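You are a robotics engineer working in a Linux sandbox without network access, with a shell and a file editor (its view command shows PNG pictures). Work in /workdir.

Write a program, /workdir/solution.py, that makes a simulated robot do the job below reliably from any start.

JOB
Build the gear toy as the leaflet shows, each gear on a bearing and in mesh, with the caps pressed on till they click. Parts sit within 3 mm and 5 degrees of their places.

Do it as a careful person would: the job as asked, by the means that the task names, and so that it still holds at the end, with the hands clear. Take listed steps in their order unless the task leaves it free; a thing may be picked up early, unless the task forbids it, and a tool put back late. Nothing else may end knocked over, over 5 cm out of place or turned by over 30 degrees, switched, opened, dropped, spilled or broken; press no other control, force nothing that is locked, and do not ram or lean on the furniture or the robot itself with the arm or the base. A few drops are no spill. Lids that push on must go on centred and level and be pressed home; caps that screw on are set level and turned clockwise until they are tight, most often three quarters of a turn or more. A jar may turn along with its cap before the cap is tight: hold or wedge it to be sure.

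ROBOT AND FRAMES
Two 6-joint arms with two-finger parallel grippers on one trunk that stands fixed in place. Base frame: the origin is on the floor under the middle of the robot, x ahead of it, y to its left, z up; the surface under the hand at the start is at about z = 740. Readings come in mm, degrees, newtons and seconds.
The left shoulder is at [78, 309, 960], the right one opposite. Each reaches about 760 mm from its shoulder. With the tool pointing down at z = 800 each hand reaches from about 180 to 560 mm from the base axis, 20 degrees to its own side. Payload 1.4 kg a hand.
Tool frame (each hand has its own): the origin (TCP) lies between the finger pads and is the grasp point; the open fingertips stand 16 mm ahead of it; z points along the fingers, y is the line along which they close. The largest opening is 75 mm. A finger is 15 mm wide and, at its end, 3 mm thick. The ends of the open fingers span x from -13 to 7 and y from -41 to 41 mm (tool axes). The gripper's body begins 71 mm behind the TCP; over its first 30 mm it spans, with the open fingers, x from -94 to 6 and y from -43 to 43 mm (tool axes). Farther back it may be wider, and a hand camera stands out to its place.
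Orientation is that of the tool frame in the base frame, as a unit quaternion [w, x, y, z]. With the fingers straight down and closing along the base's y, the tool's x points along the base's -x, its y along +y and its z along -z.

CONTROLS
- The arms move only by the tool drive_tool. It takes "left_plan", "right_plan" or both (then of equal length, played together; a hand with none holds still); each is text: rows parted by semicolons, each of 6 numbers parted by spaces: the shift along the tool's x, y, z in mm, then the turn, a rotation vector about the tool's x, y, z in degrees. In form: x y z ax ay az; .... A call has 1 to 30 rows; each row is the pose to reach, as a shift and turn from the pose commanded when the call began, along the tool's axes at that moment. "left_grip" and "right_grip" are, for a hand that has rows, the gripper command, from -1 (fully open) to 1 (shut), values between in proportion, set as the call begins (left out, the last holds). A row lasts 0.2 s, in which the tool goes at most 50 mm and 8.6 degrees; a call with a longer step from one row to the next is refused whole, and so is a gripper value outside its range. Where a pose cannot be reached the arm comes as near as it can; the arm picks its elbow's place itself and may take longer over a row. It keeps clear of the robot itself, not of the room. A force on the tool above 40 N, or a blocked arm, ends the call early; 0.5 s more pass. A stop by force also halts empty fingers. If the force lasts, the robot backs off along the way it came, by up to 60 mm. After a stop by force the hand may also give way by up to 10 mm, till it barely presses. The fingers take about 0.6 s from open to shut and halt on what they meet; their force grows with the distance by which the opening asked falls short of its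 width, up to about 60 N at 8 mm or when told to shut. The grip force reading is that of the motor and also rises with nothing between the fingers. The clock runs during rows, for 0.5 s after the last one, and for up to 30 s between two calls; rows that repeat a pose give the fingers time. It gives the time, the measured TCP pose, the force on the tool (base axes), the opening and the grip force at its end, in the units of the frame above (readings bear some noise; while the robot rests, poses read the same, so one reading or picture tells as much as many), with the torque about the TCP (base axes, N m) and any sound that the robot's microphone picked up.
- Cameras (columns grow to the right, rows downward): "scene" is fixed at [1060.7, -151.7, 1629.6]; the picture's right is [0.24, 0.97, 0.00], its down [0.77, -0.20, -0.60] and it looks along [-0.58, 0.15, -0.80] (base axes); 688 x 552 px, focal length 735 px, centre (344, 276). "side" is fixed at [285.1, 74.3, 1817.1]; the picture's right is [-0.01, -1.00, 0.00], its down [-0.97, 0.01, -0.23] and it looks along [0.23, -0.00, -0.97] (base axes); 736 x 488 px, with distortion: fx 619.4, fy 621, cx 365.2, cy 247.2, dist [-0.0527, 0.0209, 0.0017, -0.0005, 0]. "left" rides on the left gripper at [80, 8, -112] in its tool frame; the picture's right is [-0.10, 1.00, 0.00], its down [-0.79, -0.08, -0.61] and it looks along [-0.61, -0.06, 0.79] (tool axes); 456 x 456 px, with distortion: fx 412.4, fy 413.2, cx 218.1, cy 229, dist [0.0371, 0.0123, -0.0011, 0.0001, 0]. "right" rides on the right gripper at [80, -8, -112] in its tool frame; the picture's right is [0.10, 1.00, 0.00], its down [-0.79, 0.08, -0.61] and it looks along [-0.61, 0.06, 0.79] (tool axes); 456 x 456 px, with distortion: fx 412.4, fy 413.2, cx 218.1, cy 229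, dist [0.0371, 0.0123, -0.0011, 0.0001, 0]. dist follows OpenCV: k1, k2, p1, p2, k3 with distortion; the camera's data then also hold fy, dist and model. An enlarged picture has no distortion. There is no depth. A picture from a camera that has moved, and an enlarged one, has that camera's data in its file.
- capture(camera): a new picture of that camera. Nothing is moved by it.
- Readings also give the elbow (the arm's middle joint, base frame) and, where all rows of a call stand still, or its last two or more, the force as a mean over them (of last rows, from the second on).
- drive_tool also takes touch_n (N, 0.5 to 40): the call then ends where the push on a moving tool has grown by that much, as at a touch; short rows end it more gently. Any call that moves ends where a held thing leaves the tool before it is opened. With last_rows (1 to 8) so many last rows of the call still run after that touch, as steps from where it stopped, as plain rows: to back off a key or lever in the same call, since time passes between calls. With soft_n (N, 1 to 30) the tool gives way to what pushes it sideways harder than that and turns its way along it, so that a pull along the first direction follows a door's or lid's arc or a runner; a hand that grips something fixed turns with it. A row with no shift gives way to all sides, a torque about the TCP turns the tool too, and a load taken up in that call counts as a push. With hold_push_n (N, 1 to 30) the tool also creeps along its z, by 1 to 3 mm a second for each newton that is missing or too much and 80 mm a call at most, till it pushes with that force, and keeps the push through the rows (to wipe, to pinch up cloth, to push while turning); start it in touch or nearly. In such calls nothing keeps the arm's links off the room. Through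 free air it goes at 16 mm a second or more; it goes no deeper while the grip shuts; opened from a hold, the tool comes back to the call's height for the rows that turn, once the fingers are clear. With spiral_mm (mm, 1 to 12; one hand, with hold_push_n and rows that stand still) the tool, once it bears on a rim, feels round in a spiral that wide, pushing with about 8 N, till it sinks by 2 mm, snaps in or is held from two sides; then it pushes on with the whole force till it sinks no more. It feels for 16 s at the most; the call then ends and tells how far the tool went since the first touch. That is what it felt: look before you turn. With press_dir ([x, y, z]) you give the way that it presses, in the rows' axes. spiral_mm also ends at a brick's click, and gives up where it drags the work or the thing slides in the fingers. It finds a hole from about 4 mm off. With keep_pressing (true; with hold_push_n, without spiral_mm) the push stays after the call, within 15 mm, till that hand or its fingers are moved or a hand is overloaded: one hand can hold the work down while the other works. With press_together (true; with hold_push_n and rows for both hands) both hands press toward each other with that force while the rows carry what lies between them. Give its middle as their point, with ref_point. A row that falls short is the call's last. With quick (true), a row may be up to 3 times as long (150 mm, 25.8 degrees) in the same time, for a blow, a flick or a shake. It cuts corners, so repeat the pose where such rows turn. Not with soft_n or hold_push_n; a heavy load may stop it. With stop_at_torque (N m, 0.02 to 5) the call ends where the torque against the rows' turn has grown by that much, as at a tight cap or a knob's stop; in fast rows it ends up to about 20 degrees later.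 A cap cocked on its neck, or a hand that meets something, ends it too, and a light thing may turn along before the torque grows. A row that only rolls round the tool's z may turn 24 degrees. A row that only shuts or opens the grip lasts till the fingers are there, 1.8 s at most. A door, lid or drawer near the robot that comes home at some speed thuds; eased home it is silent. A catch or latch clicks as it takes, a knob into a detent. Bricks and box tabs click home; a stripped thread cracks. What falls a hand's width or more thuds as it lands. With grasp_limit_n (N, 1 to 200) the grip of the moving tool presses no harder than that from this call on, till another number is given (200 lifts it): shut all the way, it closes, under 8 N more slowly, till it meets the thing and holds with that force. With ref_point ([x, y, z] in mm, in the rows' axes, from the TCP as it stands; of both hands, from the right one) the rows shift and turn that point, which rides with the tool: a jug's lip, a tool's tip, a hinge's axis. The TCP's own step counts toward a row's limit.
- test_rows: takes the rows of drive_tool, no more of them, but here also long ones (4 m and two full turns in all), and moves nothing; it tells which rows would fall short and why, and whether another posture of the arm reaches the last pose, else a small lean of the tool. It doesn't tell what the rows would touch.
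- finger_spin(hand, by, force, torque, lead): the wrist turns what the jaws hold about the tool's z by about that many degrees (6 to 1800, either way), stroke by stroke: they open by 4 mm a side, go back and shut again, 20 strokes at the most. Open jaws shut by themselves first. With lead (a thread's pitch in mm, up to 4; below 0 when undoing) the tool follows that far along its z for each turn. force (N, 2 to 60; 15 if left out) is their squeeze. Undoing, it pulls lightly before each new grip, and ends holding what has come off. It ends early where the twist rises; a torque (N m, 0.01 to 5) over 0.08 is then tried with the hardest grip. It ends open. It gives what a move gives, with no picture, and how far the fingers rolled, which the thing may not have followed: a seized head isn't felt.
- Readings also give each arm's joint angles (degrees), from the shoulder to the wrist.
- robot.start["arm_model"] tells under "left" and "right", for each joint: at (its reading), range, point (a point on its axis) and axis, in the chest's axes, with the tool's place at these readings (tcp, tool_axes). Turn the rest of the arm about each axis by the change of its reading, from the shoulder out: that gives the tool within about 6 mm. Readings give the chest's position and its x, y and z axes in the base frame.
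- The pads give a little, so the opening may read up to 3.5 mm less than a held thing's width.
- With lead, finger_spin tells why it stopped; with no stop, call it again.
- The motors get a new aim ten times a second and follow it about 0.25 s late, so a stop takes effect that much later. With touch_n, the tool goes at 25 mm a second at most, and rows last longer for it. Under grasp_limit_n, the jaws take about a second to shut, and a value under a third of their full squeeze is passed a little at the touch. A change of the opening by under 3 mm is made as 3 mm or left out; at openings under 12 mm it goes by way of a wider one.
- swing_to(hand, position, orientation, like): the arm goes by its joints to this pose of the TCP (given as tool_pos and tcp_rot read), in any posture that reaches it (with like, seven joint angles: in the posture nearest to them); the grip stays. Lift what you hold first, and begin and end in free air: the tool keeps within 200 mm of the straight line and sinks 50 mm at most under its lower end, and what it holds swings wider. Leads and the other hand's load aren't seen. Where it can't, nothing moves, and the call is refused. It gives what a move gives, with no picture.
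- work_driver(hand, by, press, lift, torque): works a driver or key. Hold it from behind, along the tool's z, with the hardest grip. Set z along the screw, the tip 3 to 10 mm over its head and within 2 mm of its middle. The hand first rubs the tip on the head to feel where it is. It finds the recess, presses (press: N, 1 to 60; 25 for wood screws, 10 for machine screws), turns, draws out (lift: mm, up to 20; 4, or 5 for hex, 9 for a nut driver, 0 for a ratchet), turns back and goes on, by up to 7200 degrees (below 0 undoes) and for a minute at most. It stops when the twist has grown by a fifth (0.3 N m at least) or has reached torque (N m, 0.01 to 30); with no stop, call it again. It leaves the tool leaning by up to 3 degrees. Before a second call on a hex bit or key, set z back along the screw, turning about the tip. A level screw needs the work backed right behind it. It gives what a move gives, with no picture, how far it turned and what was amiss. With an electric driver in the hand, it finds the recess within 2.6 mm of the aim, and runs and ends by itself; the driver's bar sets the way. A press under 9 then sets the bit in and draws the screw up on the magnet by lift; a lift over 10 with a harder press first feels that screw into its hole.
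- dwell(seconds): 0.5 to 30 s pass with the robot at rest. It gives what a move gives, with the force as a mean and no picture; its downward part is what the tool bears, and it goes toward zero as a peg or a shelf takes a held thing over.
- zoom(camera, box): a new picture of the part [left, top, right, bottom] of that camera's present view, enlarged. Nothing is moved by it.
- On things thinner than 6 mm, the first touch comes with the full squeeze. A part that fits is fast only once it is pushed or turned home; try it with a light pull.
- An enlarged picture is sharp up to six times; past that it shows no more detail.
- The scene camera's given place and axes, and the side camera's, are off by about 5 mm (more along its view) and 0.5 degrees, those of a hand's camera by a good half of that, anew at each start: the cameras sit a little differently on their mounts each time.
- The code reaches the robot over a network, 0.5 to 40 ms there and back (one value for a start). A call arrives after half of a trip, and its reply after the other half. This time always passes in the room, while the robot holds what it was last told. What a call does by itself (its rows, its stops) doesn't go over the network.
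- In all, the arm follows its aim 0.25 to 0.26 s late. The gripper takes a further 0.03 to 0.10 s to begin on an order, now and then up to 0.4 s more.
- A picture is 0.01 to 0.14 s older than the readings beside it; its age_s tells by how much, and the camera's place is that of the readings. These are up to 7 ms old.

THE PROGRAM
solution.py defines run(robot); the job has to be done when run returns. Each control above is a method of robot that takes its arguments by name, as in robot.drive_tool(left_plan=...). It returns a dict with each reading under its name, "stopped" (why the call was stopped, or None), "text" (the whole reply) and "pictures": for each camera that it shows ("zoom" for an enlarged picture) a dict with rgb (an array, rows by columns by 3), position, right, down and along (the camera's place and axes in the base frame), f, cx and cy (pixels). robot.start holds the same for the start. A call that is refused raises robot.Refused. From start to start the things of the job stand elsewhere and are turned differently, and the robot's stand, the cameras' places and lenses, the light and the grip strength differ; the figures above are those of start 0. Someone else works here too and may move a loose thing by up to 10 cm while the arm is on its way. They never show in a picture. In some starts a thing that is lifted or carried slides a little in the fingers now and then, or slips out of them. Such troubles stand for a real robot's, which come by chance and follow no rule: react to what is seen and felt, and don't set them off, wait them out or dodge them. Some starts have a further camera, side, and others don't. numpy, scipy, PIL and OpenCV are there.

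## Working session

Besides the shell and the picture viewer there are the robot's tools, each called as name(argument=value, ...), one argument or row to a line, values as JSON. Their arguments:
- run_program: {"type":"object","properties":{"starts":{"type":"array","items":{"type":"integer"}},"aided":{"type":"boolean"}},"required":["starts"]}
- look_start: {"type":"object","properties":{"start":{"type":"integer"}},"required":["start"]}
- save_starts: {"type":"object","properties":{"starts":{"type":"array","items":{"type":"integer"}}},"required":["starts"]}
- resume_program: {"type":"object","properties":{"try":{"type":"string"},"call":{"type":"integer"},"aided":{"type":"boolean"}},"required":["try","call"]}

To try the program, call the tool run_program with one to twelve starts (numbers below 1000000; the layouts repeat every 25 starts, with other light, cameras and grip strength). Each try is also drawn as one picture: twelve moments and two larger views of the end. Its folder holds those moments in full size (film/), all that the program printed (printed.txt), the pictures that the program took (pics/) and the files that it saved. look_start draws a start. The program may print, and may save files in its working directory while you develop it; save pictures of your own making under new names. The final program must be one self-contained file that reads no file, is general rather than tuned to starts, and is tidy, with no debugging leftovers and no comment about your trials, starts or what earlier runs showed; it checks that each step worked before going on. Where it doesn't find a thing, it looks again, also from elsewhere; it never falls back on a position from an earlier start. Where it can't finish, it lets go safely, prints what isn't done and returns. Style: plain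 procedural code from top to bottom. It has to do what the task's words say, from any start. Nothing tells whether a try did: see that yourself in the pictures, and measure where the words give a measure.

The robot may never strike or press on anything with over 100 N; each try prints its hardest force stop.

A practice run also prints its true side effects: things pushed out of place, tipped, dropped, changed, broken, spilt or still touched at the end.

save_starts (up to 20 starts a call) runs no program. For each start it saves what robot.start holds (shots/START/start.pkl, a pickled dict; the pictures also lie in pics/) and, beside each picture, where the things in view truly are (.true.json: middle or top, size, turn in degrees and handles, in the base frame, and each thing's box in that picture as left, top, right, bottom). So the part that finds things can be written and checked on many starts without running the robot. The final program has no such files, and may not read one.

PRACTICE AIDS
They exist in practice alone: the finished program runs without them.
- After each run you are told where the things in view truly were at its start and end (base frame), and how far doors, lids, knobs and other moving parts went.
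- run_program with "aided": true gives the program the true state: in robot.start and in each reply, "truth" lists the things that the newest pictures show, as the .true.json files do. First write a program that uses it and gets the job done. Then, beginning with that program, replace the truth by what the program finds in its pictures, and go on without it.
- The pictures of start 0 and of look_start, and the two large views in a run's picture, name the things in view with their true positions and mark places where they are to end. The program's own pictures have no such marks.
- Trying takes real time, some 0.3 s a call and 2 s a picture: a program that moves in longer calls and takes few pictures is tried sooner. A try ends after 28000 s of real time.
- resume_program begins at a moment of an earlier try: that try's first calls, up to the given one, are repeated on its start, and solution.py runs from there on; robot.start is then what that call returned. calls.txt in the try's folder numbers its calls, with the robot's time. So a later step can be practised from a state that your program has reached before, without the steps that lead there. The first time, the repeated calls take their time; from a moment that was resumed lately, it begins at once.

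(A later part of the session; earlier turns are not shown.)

run_program(
  starts=[2],
)

```text
start 2: the program ran to its end; ended at 770 s after 820 calls; force stops 0; side effects: none; picture: runs/027_start2/film.png
truly, at the start (base frame, mm): gear toy base middle [540.0, 0.0, 798.0], turned -90.0 degrees; skate bearing middle [550.0, -160.0, 760.0], turned -90.0 degrees; double gear middle [647.0, 149.0, 762.0], turned 5.0 degrees; axle spacer middle [620.0, -182.0, 754.0], turned 1.0 degrees; skate bearing middle [538.0, -205.0, 760.0], turned -90.0 degrees; double gear middle [492.0, 177.0, 762.0], turned 37.0 degrees; axle spacer middle [642.0, 0.0, 760.0], turned -135.0 degrees; skate bearing middle [550.0, -250.0, 760.0], turned -90.0 degrees; double gear middle [533.0, 287.0, 762.0], turned 74.0 degrees; axle spacer middle [651.0, -242.0, 765.0], turned 99.0 degrees; skate bearing middle [538.0, -295.0, 760.0], turned -90.0 degrees; double gear middle [632.0, 364.0, 762.0], turned -43.0 degrees; axle spacer middle [508.0, -349.0, 771.0], turned 20.0 degrees; skate bearing middle [550.0, -340.0, 760.0], turned -90.0 degrees; crank gear middle [427.0, 381.0, 766.0], turned 63.0 degrees; axle cap middle [475.0, -155.0, 756.0], turned 129.0 degrees
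truly, at the end (base frame, mm): gear toy base middle [430.0, 1.0, 798.0], turned -73.0 degrees; skate bearing middle [399.0, 66.0, 771.0], turned -65.0 degrees; double gear middle [399.0, 66.0, 782.0], turned -7.0 degrees; axle spacer middle [429.0, 38.0, 772.0], turned 25.0 degrees; skate bearing middle [429.0, 38.0, 781.0], turned -58.0 degrees; double gear middle [429.0, 38.0, 792.0], turned -3.0 degrees; axle spacer middle [420.0, -2.0, 778.0], turned 174.0 degrees; skate bearing middle [420.0, -2.0, 792.0], turned -66.0 degrees; double gear middle [420.0, -2.0, 803.0], turned 24.0 degrees; axle spacer middle [450.0, -30.0, 783.0], turned 78.0 degrees; skate bearing middle [450.0, -30.0, 803.0], turned -66.0 degrees; double gear middle [450.0, -30.0, 814.0], turned -114.0 degrees; axle spacer middle [441.0, -70.0, 789.0], turned 59.0 degrees; skate bearing middle [441.0, -70.0, 814.0], turned -49.0 degrees; crank gear middle [441.0, -70.0, 831.0], turned -40.0 degrees; axle cap middle [429.0, 38.0, 813.0], turned 146.0 degrees
0 The gear toy is built.
```

```bash
cd /workdir && cat lg.sh && ./lg.sh 027_start2 | head -150
```

```text
#!/bin/sh
# lg.sh RUN [pattern-to-drop]
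grep -v '^    [a-z]* *[a-z]* \[' /workdir/runs/$1/log.txt | grep -Ev "${2:-held True}" | sed 's/ cpu [0-9.]*//; s/  */ /g; s/\[ /[/g' | cut -c1-${3:-150}
[52 56s p16] CAL [0.1 0.2 -0.1 1.2 -2.3 -2.3 -4.6 6.6 0.3] [0.1 0.2 0.5 3.1 1.3 7. 4.6 -6.6 -1.3] 740.17
[72 75s p22] identify [509.9 -346.9 758.2] ['blue spacer'] -> blue spacer [501.5 -349.6 771.3] lean 1 m 0.89
[73 75s p23] identify [516. -607. 758.2] ['green spacer'] -> green spacer [517.8 -604.7 749.2] lean 86 m 0.15
[74 75s p24] identify [348. -349. 758.2] ['cap', 'bearing'] -> cap [350.3 -347.8 747.2] lean 0 m 0.79
[75 75s p25] identify [457. -297. 758.2] ['cap', 'bearing'] -> cap [455.9 -297.4 756.3] lean 1 m 0.69
[76 75s p26] identify [410. -234. 758.2] ['cap', 'bearing'] -> cap [409. -234.5 756.3] lean 1 m 0.75
[77 75s p27] identify [529. -206. 758.2] ['cap', 'bearing'] -> bearing [527.3 -206.9 760.8] lean 1 m 0.91
[78 75s p28] identify [540. -161. 758.2] ['cap', 'bearing'] -> bearing [538.8 -162.2 760.8] lean 0 m 0.91
[81 80s p30] identify [649.3 -243.1 758.2] ['green spacer'] -> green spacer [647.1 -242.9 765.8] lean 1 m 0.93
[82 80s p31] identify [605.2 -184.3 758.2] ['orange spacer'] -> orange spacer [615.8 -182.3 754.7] lean 0 m 0.99
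[83 80s p32] identify [400. -144. 758.2] ['cap', 'bearing'] -> cap [399.2 -144.3 756.2] lean 0 m 0.79
[84 80s p33] identify [467. -156. 758.2] ['cap', 'bearing'] -> cap [465.8 -156.4 756.2] lean 0 m 0.77
[85 80s p34] identify [534. -297. 758.2] ['cap', 'bearing'] -> bearing [529.3 -296.2 760.8] lean 0 m 0.90
[86 80s p35] identify [545. -251. 758.2] ['cap', 'bearing'] -> bearing [540.8 -251.1 760.7] lean 0 m 0.89
[87 80s p36] identify [545. -342. 758.2] ['cap', 'bearing'] -> bearing [540.7 -341. 760.8] lean 1 m 0.93
[90 84s p38] identify [485.3 162.9 758.2] ['orange gear', 'orange spacer'] -> orange gear [480.6 174.8 762.3] lean 0 m 0.69
[91 84s p39] identify [635.4 1.6 758.2] ['yellow spacer'] -> yellow spacer [636.9 1.9 760.2] lean 0 m 0.98
[95 91s p41] identify [634.3 148.4 758.2] ['red gear'] -> red gear [635.2 148.3 762.3] lean 0 m 0.67
[96 91s p42] identify [524.1 278. 758.2] ['yellow gear'] -> yellow gear [523.3 285.3 762.2] lean 0 m 0.69
[99 94s p44] identify [413.8 375.6 758.2] ['blue gear'] -> blue gear [415.9 380.1 759.9] lean 14 m 0.78
[100 94s p45] identify [615.7 351.4 758.2] ['green gear', 'green spacer'] -> green gear [617.3 362.7 762.5] lean 1 m 0.58
[102 98s p46] SURVEY missing [] 
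[102 98s p46] BASE [533.1 1.2 749.2] -90.12 goal [440. 0. 749.2] mat [528. 0. 749.2]
[116 118s p48] TOY [443.4 7.1 749.2] -58.22 sc 0.18 0.99
[130 139s p50] TOY [419.5 1.9 749.2] -72.1 sc 0.18 0.00
[144 161s p52] TOY [420.4 -0.2 749.2] -72.69 sc 0.03 0.00
[157 178s p54] TOY [421.3 0.6 749.2] -73.05 sc 0.04 0.00
[157 178s p54] PLAN orange spacer [615.8 -182.3 754.7] lean 0 m 0.99 right [611.7 -183.4 768.6] yaw 15 pitch 25 goal seat
[161 186s p55] look 0.97 from plan [-1.2 -2.1 -3.1] lean 1 
[167 192s p56] picked True orange spacer [614.6 -184.3 754.7] lean 1 m 0.99 w 14.5 G [1.8 -0. 13.5]
[171 196s p58] sight [0.5 -2.2 99.1] tilt 0 F [0.6 1.5 0.7] G [1.8 -0. 13.5] sc 0.75 0.74
[175 199s p60] sight [0.8 0.4 50.5] tilt 0 F [0.4 0.7 1.3] G [1.7 -0. 13.6] sc 0.75 0.75
[178 200s p62] sight [0.3 0.3 40.6] tilt 0 F [-0.3 0.7 0.4] G [1.7 -0. 13.6] sc 0.75 0.73
[183 205s p62] press 40.59 -> 0.23 Fz 1 0 1 1 2 end [-0.3 0. 2.9]
[187 207s p64] SEAT orange spacer rise -0.63 felt 0.23 spin -0.0 sc 0.74 0.94 base [423.4 3.2 750. ] -73
[187 207s p64] CHECKPOINT 1 real 295
[187 207s p64] PLAN yellow spacer [636.9 1.9 760.2] lean 0 m 0.98 left [630.8 5.4 770.4] yaw -30 pitch 45 goal (0, 180)
[192 219s p65] look 0.84 from plan [1.1 -1.2 -2.2] lean 1 
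[198 224s p66] picked True yellow spacer [638. 0.7 760.3] lean 1 m 0.98 w 14.6 G [-0.4 -0.1 8.4]
[205 234s p67] identify [318.7 1.5 751.6] ['yellow spacer'] -> yellow spacer [318.6 1.3 751.5] lean 2 m 0.76
[205 234s p67] PLAN yellow spacer [318.6 1.3 751.5] lean 2 m 0.76 left [316.5 4.1 762.9] yaw -53 pitch 20 goal seat
[209 238s p68] look 0.93 from plan [-0.5 1.6 -0.5] lean 1 
[215 244s p69] picked True yellow spacer [318.1 2.9 751.3] lean 1 m 0.76 w 14.8 G [-0.7 -0. 10.2]
[219 246s p71] sight [-0.6 0.9 101.2] tilt 1 F [-3.4 3. 0. ] G [-0.7 -0.1 10.2] sc 0.78 0.78
[223 249s p73] sight [-1.1 0.3 60.9] tilt 0 F [-0.8 0.8 1.2] G [-0.6 -0. 10.2] sc 0.70 0.77
[226 250s p75] sight [0.6 -1. 51.7] tilt 0 F [-0.4 0.6 0.9] G [-0.7 -0.1 10.2] sc 0.71 0.77
[234 258s p75] press 51.73 -> 1.1 Fz 1 1 0 2 1 1 6 1 end [-3.7 1.6 1. ]
[238 260s p77] SEAT yellow spacer rise -0.11 felt 1.1 spin 0.0 sc 0.76 0.93 base [421.5 -0.6 750.3] -73
[238 260s p77] CHECKPOINT 2 real 385
[238 260s p77] PLAN green spacer [647.1 -242.9 765.8] lean 1 m 0.93 right [642.3 -243.5 782.7] yaw 7 pitch 30 goal seat
[243 270s p78] look 0.93 from plan [-1. -2. -4.1] lean 2 
[250 276s p79] picked True green spacer [646.1 -244.9 766. ] lean 2 m 0.93 w 15.0 G [3.4 0. 14.7]
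[253 279s p81] sight [1.9 -2.6 100.9] tilt 1 F [2.2 1.6 -0.4] G [3.2 0.1 15. ] sc 0.66 0.80
[257 281s p83] sight [0.9 -0.4 72.6] tilt 1 F [-2.3 -1.4 -0.6] G [3.5 0. 14.5] sc 0.71 0.80
[260 283s p85] sight [0.3 1.3 63.3] tilt 0 F [-2.2 -0.9 1.2] G [3.4 0. 14.7] sc 0.71 0.79
[268 290s p85] press 63.28 -> -0.73 Fz 5 16 16 2 1 1 1 1 end [0.6 -0.1 1.4]
[272 292s p87] SEAT green spacer rise 0.18 felt -0.73 spin -0.0 sc 0.80 0.87 base [422.8 2. 749.6] -73
[272 292s p87] CHECKPOINT 3 real 445
[272 292s p87] PLAN blue spacer [501.5 -349.6 771.3] lean 1 m 0.89 right [499.1 -349.1 793.6] yaw -7 pitch 15 goal seat
[276 298s p88] look 0.87 from plan [-0.6 -1.6 -5.1] lean 1 
[283 305s p89] picked True blue spacer [500.9 -351.3 771.3] lean 1 m 0.89 w 15.1 G [1.8 0.1 22.2]
[287 309s p91] sight [-1.1 -1.6 100.4] tilt 0 F [4.2 2.2 0.3] G [2. 0.1 21.9] sc 0.84 0.86
[291 311s p93] sight [-1.6 0.5 84. ] tilt 0 F [-0.7 0.8 0.5] G [2. 0.1 22. ] sc 0.82 0.83
[295 313s p95] sight [-0.4 0.2 82.7] tilt 0 F [-0.5 0.4 0.8] G [2. 0.1 21.9] sc 0.82 0.83
[298 314s p97] sight [-0.1 1.3 73.6] tilt 1 F [0.6 0.2 1.4] G [2.1 0.1 21.9] sc 0.82 0.85
[308 324s p97] press 73.61 -> -1.94 Fz 1 14 17 3 0 1 1 0 1 0 end [-0.3 0.3 0.8]
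[312 326s p99] SEAT blue spacer rise 0.26 felt -1.94 spin -0.0 sc 0.84 0.85 base [423.6 1. 748.6] -73
[312 326s p99] CHECKPOINT 4 real 517
[312 326s p99] PLAN bearing [538.8 -162.2 760.8] lean 0 m 0.91 right [536.4 -163.2 774. ] yaw 23 pitch 15 goal seat
[316 331s p100] look 0.93 from plan [3.7 1.7 -2.8] lean 0 
[322 336s p101] picked True bearing [542.5 -160.5 760.7] lean 0 m 0.91 w 20.5 G [0.2 -0.1 11.8]
[326 340s p103] sight [1.8 0.4 100.5] tilt 0 F [3.5 4.6 0.2] G [0.3 -0.1 11.8] sc 0.79 0.87
[330 342s p105] sight [1.4 -0.5 41.8] tilt 0 F [-2.8 -2.6 -0.1] G [0.5 -0.1 11.5] sc 0.80 0.85
[334 344s p107] sight [2.2 0.4 39.3] tilt 0 F [1. 0.1 -0.3] G [0.5 -0.1 11.5] sc 0.79 0.84
[338 346s p109] sight [2.4 0.3 40.5] tilt 0 F [1.3 0.8 1. ] G [0.5 -0.1 11.5] sc 0.79 0.84
[342 348s p111] sight [1.8 -1. 39.9] tilt 0 F [-0.5 0.4 1.6] G [0.5 -0.1 11.5] sc 0.80 0.85
[347 351s p113] sight [1. 0.5 40.2] tilt 0 F [-4.5 -3.7 0.1] G [0.4 -0.1 11.5] sc 0.79 0.85
[350 353s p115] sight [0.7 -0.4 35.3] tilt 0 F [-0.2 -1.2 7.4] G [0.4 -0.1 11.5] sc 0.80 0.86
[354 355s p117] sight [0.6 -0. 39.9] tilt 0 F [0.2 0.1 0.4] G [0.5 -0.1 11.5] sc 0.80 0.84
[357 357s p119] sight [0.3 -0.5 33.9] tilt 0 F [1.9 1.1 9.3] G [0.4 -0.1 11.6] sc 0.77 0.85
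[364 364s p119] press 33.89 -> -1.19 Fz 12 14 15 14 24 28 3 end [-3.7 -4.3 3.4]
[368 366s p121] SEAT bearing rise 1.47 felt -1.19 spin -0.0 sc 0.83 0.82 base [422.8 3.8 749.8] -73
[368 366s p121] CHECKPOINT 5 real 637
[368 366s p121] PLAN bearing [527.3 -206.9 760.8] lean 1 m 0.91 right [524.8 -207.2 774.1] yaw 7 pitch 15 goal seat
[372 372s p122] look 0.92 from plan [2.7 1.5 -2.8] lean 0 
[378 378s p123] picked True bearing [530. -205.4 760.7] lean 0 m 0.91 w 20.6 G [1.1 -0.1 11.8]
[382 382s p125] sight [-2.4 0.4 90.6] tilt 1 F [-3.4 -3.4 -0.3] G [1.1 -0.1 11.9] sc 0.77 0.88
[386 384s p127] sight [0.3 -1.3 38.8] tilt 0 F [2.3 2. -0.5] G [1.2 -0.1 11.7] sc 0.79 0.86
[389 386s p129] sight [0.5 -0.5 33.5] tilt 0 F [1.2 1.2 7.6] G [1.2 -0.1 11.7] sc 0.81 0.90
[396 393s p129] press 33.52 -> -1.92 Fz 14 14 14 14 21 27 0 end [-5.1 -4.8 -0.9]
[400 396s p131] SEAT bearing rise 0.13 felt -1.92 spin 0.0 sc 0.74 0.89 base [423.3 3.1 749.6] -73
[400 396s p131] CHECKPOINT 6 real 719
[400 396s p131] PLAN bearing [540.8 -251.1 760.7] lean 0 m 0.89 right [538.3 -251.8 774. ] yaw 15 pitch 15 goal seat
[404 402s p132] look 0.94 from plan [1.3 -0.3 -3. ] lean 0 
[410 408s p133] picked True bearing [542.1 -251.5 760.7] lean 0 m 0.89 w 20.2 G [0.8 -0.1 12.7]
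[414 412s p135] sight [0.7 0.1 77.8] tilt 1 F [1.3 0.9 -0.7] G [0.8 -0.1 12.8] sc 0.75 0.88
[418 414s p137] sight [1.8 0. 40.9] tilt 0 F [0.5 -0.2 2. ] G [1. -0.1 12.5] sc 0.78 0.85
[422 416s p139] sight [0.2 -0.3 39.5] tilt 0 F [0.5 0.2 0.4] G [1. -0.1 12.4] sc 0.79 0.85
[425 418s p141] sight [0.3 -0.6 33.4] tilt 0 F [2.5 0.7 8.8] G [1. -0.1 12.5] sc 0.80 0.88
[432 425s p141] press 33.39 -> -3.64 Fz 14 15 14 14 23 28 4 end [-4.2 -3.4 4.9]
[436 427s p143] SEAT bearing rise 0.07 felt -3.64 spin -0.1 sc 0.83 0.88 base [423.1 3.5 749.3] -73
[436 427s p143] CHECKPOINT 7 real 810
[436 427s p143] PLAN bearing [529.3 -296.2 760.8] lean 0 m 0.90 right [526.8 -296.5 774. ] yaw 7 pitch 15 goal seat
[440 433s p144] look 0.92 from plan [0.2 -1.1 -2.9] lean 0 
[446 439s p145] picked True bearing [529.6 -297.2 760.7] lean 0 m 0.90 w 20.6 G [0.8 -0.1 11.8]
[450 443s p147] sight [-0.5 0.9 68.4] tilt 1 F [-1. -0.6 -1.2] G [0.8 -0.1 11.8] sc 0.77 0.86
[454 445s p149] sight [0.5 0.5 41.1] tilt 0 F [0.3 -0.3 0.8] G [0.8 -0.1 11.7] sc 0.80 0.85
[457 446s p151] sight [-0.1 -0.4 34.7] tilt 0 F [0. 0.6 9.2] G [0.8 -0.1 11.8] sc 0.80 0.87
[464 454s p151] press 34.71 -> -2.03 Fz 14 15 16 16 23 29 0 end [-4.6 -2.4 0.1]
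[468 456s p153] SEAT bearing rise 0.12 felt -2.03 spin -0.0 sc 0.82 0.88 base [422.7 3.5 749. ] -73
[468 456s p153] CHECKPOINT 8 real 901
[468 456s p153] PLAN bearing [540.7 -341. 760.8] lean 1 m 0.93 right [538.1 -340.6 774.1] yaw -7 pitch 15 goal seat
[472 461s p154] look 0.91 from plan [0.5 -0.4 -2.8] lean 1 
[478 467s p155] picked True bearing [541.2 -341.4 760.8] lean 1 m 0.93 w 20.5 G [0.7 -0.1 12. ]
[483 472s p157] sight [-1.3 1.5 56.9] tilt 0 F [0. 0.1 1.2] G [0.6 -0.1 12.1] sc 0.79 0.87
[487 474s p159] sight [1.9 -0.3 37.9] tilt 0 F [2.2 1.6 0.7] G [0.7 -0.1 11.9] sc 0.79 0.82
[491 476s p161] sight [0.5 0.4 40.3] tilt 0 F [-1.3 0.3 1.2] G [0.7 -0.1 11.9] sc 0.80 0.82
[494 477s p163] sight [0.1 -0.4 33.3] tilt 0 F [-3.5 -1.7 6.7] G [0.7 -0.1 12. ] sc 0.81 0.86
[501 484s p163] press 33.31 -> -3.94 Fz 13 13 13 13 25 28 4 end [-3.4 -3. 4.5]
[505 486s p165] SEAT bearing rise 0.26 felt -3.94 spin -0.0 sc 0.82 0.89 base [422.6 3.7 749.3] -73
[505 486s p165] CHECKPOINT 9 real 998
[505 486s p165] PLAN red gear [635.2 148.3 762.3] lean 0 m 0.67 left [630.9 150.8 777.6] yaw -30 pitch 30 goal seat
[510 496s p166] look 0.64 from plan [5.5 4.1 -2.1] lean 0 
[518 504s p167] picked True red gear [640.6 152.4 762.3] lean 0 m 0.67 w 27.2 G [4.4 0. 16.1]
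[521 506s p169] sight [-3. 1.6 99.1] tilt 1 F [3.1 -1.5 -0.3] G [4.3 0. 16.3] sc 0.83 0.63
[525 510s p171] sight [-0.9 0.8 33.7] tilt 0 F [-1. 0.1 1.5] G [4.5 0. 16.1] sc 0.75 0.59
[528 511s p173] sight [-1. -0.7 23.6] tilt 1 F [-0.4 -0.3 1.3] G [4.5 0. 16. ] sc 0.79 0.59
[532 515s p173] press 23.62 -> 2.83 Fz 1 1 11 0 end [-0.8 0.5 -0.1]
[536 517s p175] SEAT red gear rise 0.63 felt 2.83 spin 0.3 sc 0.84 0.56 base [422.1 1.3 749.9] -73
[536 517s p175] CHECKPOINT 10 real 1072
[536 517s p175] PLAN orange gear [480.6 174.8 762.3] lean 0 m 0.69 left [478.1 174.8 777.5] yaw 0 pitch 15 goal seat
[540 522s p176] look 0.69 from plan [1.1 4.9 -1.7] lean 0 
[546 528s p177] picked True orange gear [481.7 179.8 762.3] lean 0 m 0.69 w 27.2 G [2.5 0. 16.4]
[549 530s p179] sight [0.9 -0.1 90.3] tilt 0 F [3.2 -3.3 0.5] G [2.4 0. 16.5] sc 0.81 0.66
[553 533s p181] sight [-1.5 0.4 34.2] tilt 0 F [0.2 -1. -0.6] G [2.5 0.1 16.5] sc 0.85 0.62
[557 535s p183] sight [-1.6 0.4 33.7] tilt 0 F [-0.6 0.1 1. ] G [2.5 0.1 16.5] sc 0.85 0.63
[561 537s p185] sight [-1.1 0.7 33.3] tilt 0 F [0.4 0.4 1.4] G [2.5 0.1 16.5] sc 0.85 0.62
[565 539s p187] sight [-0.5 0.5 33.1] tilt 0 F [-0.7 0.3 0.4] G [2.5 0. 16.5] sc 0.84 0.63
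[568 541s p189] sight [-1. -0.6 23.6] tilt 0 F [-0.5 -0.2 1.7] G [2.5 0.1 16.4] sc 0.85 0.63
[572 545s p189] press 23.62 -> 1.19 Fz 0 1 5 0 end [-2.2 1.4 0. ]
[576 547s p191] SEAT orange gear rise -0.17 felt 1.19 spin -0.2 sc 0.85 0.61 base [422.2 1.7 749.6] -73
[576 547s p191] CHECKPOINT 11 real 1150
[576 547s p191] PLAN yellow gear [523.3 285.3 762.2] lean 0 m 0.69 left [520.8 285.3 777.5] yaw 0 pitch 15 goal seat
[580 553s p192] look 0.76 from plan [-1.6 3. -2.7] lean 1 
[586 559s p193] picked True yellow gear [521.8 288.2 762.5] lean 1 m 0.69 w 27.3 G [1. 0. 13.7]
[589 562s p195] sight [-0.2 0.9 78.4] tilt 0 F [-0.4 1.2 -1.7] G [1.1 0. 13.7] sc 0.84 0.69
[593 565s p197] sight [-1.1 0.7 34.2] tilt 0 F [-3.9 1.4 0.4] G [1. 0. 13.7] sc 0.84 0.65
[596 566s p199] sight [-0.5 -0.5 21.9] tilt 0 F [-1. 0.2 1.4] G [1.1 0. 13.7] sc 0.80 0.66
[600 570s p199] press 21.94 -> 1.39 Fz 1 0 6 0 end [-5. 3.1 -0.2]
[604 572s p201] SEAT yellow gear rise -0.19 felt 1.39 spin -0.2 sc 0.82 0.58 base [423.2 1.4 750.6] -73
```

```bash
cd /workdir && ls runs/027_start2 && wc -l src/*.py
```

```text
calls.txt
cp_1.pkl
cp_10.pkl
cp_11.pkl
cp_12.pkl
cp_13.pkl
cp_14.pkl
cp_15.pkl
cp_16.pkl
cp_17.pkl
cp_18.pkl
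cp_19.pkl
cp_2.pkl
cp_3.pkl
cp_4.pkl
cp_5.pkl
cp_6.pkl
cp_7.pkl
cp_8.pkl
cp_9.pkl
film
film.png
log.txt
pics
printed.txt
recs.pkl
solution.py
v
   85 src/a_math.py
   68 src/b_arm.py
  156 src/c_shapes.py
  188 src/d_vision.py
  145 src/e_motion.py
  120 src/f_calibrate.py
  231 src/g_survey.py
  220 src/h_plan.py
  103 src/i_handle.py
  154 src/j_thread.py
   73 src/k_base.py
   84 src/l_job.py
 1627 total
```

```bash
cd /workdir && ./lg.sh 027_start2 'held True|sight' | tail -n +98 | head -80
```

```text
[576 547s p191] PLAN yellow gear [523.3 285.3 762.2] lean 0 m 0.69 left [520.8 285.3 777.5] yaw 0 pitch 15 goal seat
[580 553s p192] look 0.76 from plan [-1.6 3. -2.7] lean 1 
[586 559s p193] picked True yellow gear [521.8 288.2 762.5] lean 1 m 0.69 w 27.3 G [1. 0. 13.7]
[600 570s p199] press 21.94 -> 1.39 Fz 1 0 6 0 end [-5. 3.1 -0.2]
[604 572s p201] SEAT yellow gear rise -0.19 felt 1.39 spin -0.2 sc 0.82 0.58 base [423.2 1.4 750.6] -73
[604 572s p201] CHECKPOINT 12 real 1217
[604 572s p201] PLAN green gear [617.3 362.7 762.5] lean 1 m 0.58 left [613.7 360.6 777.9] yaw 30 pitch 25 goal seat
[608 579s p202] look 0.62 from plan [5.1 2.3 -4.2] lean 1 
[614 586s p203] picked True green gear [622.4 365. 762.6] lean 1 m 0.58 w 27.4 G [2.1 0. 15.5]
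[629 599s p209] press 24.32 -> 1.41 Fz 0 1 7 -1 end [-4.2 2.3 -1.1]
[633 601s p211] SEAT green gear rise -0.19 felt 1.41 spin -0.1 sc 0.81 0.58 base [424.3 1.2 749.9] -73
[633 601s p211] CHECKPOINT 13 real 1292
[633 601s p211] PLAN blue gear [415.9 380.1 759.9] lean 14 m 0.78 left [414.3 381. 775.6] yaw 61 pitch 8 goal seat
[637 608s p212] look 0.72 from plan [-1.6 -0.1 -2.9] lean 13 
[643 614s p213] picked True blue gear [414.3 380. 759.7] lean 13 m 0.78 w 20.0 G [0.7 -0. 16.1]
[661 630s p219] press 21.65 -> 0.91 Fz 0 0 6 0 end [-4.3 3.2 0.1]
[665 632s p221] SEAT blue gear rise -0.28 felt 0.91 spin -0.0 sc 0.77 0.68 base [424.5 0.2 750.6] -73
[665 632s p221] CHECKPOINT 14 real 1384
[665 632s p221] PLAN cap [399.2 -144.3 756.2] lean 0 m 0.79 right [395.6 -146.4 770.2] yaw 30 pitch 25 goal seat
[670 643s p222] look 0.85 from plan [1.9 3.3 -2.2] lean 0 
[676 648s p223] picked True cap [401.1 -140.9 756.2] lean 0 m 0.79 w 17.1 G [0.6 -0. 15.5]
[689 658s p229] TEXT ['heard: snap']
[690 659s p229] press 0.71 -> -0.22 Fz 10 13 0 end [-1.7 -2.1 -0.1]
[694 661s p231] SEAT cap rise -0.12 felt -0.22 spin -0.0 sc 0.76 0.87 base [423.5 5.6 749.9] -73
[694 661s p231] CHECKPOINT 15 real 1460
[694 661s p231] PLAN cap [465.8 -156.4 756.2] lean 0 m 0.77 right [463.4 -157.4 770. ] yaw 23 pitch 15 goal seat
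[698 666s p232] look 0.76 from plan [1.9 2.2 -2.6] lean 0 
[704 672s p233] picked True cap [467.7 -154.2 756.2] lean 0 m 0.77 w 16.9 G [-0.7 -0. 13.4]
[718 683s p239] TEXT ['heard: snap']
[719 684s p239] press 0.79 -> 0.12 Fz 8 11 -3 end [-4.4 -4.3 -3.2]
[723 686s p241] SEAT cap rise -0.18 felt 0.12 spin -0.0 sc 0.86 0.85 base [423.7 3.8 749.9] -73
[723 686s p241] CHECKPOINT 16 real 1534
[723 686s p241] PLAN cap [409. -234.5 756.3] lean 1 m 0.75 right [406.5 -234.8 770. ] yaw 7 pitch 15 goal seat
[727 691s p242] look 0.72 from plan [3.3 2.1 -3.1] lean 0 
[733 697s p243] picked True cap [412.3 -232.4 756.2] lean 0 m 0.75 w 16.9 G [0.1 -0. 13.7]
[750 709s p251] TEXT ['heard: snap']
[751 710s p251] press 1.35 -> 0.21 Fz 8 13 -2 end [-3.5 -2.9 -2.5]
[755 712s p253] SEAT cap rise 0.07 felt 0.21 spin -0.0 sc 0.80 0.86 base [423.8 3. 749.3] -73
[755 712s p253] CHECKPOINT 17 real 1617
[755 712s p253] PLAN cap [455.9 -297.4 756.3] lean 1 m 0.69 right [453.3 -297.3 770. ] yaw 0 pitch 15 goal seat
[759 718s p254] look 0.71 from plan [2.6 0.9 -3. ] lean 1 
[768 726s p255] picked True cap [458.5 -296.4 756.2] lean 1 m 0.69 w 17.1 G [2.5 -0. 15.6]
[783 737s p261] TEXT ['heard: snap']
[784 738s p261] press 2.01 -> 0.03 Fz 7 13 16 -4 end [-4.7 -3.1 -4.9]
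[788 740s p263] SEAT cap rise -0.05 felt 0.03 spin -0.0 sc 0.90 0.89 base [423.9 2.3 749.4] -73
[788 740s p263] CHECKPOINT 18 real 1690
[788 740s p263] PLAN cap [350.3 -347.8 747.2] lean 0 m 0.79 right [347.7 -347.4 761. ] yaw -7 pitch 15 goal seat
[792 746s p264] look 0.86 from plan [1.1 1.4 -2.3] lean 1 
[798 751s p265] picked True cap [351.4 -346.4 747.3] lean 1 m 0.79 w 17.1 G [-0.3 -0.1 13.4]
[812 761s p271] TEXT ['heard: snap']
[813 762s p271] press 1.43 -> 0.37 Fz 10 13 19 -2 end [-3.8 -3. -2.8]
[817 764s p273] SEAT cap rise -0.06 felt 0.37 spin -0.0 sc 0.87 0.83 base [422.3 1.6 748.7] -73
[817 764s p273] CHECKPOINT 19 real 1751
[820 770s p273] PRINT The gear toy is built.
[820 770s p273] END real 1755
```

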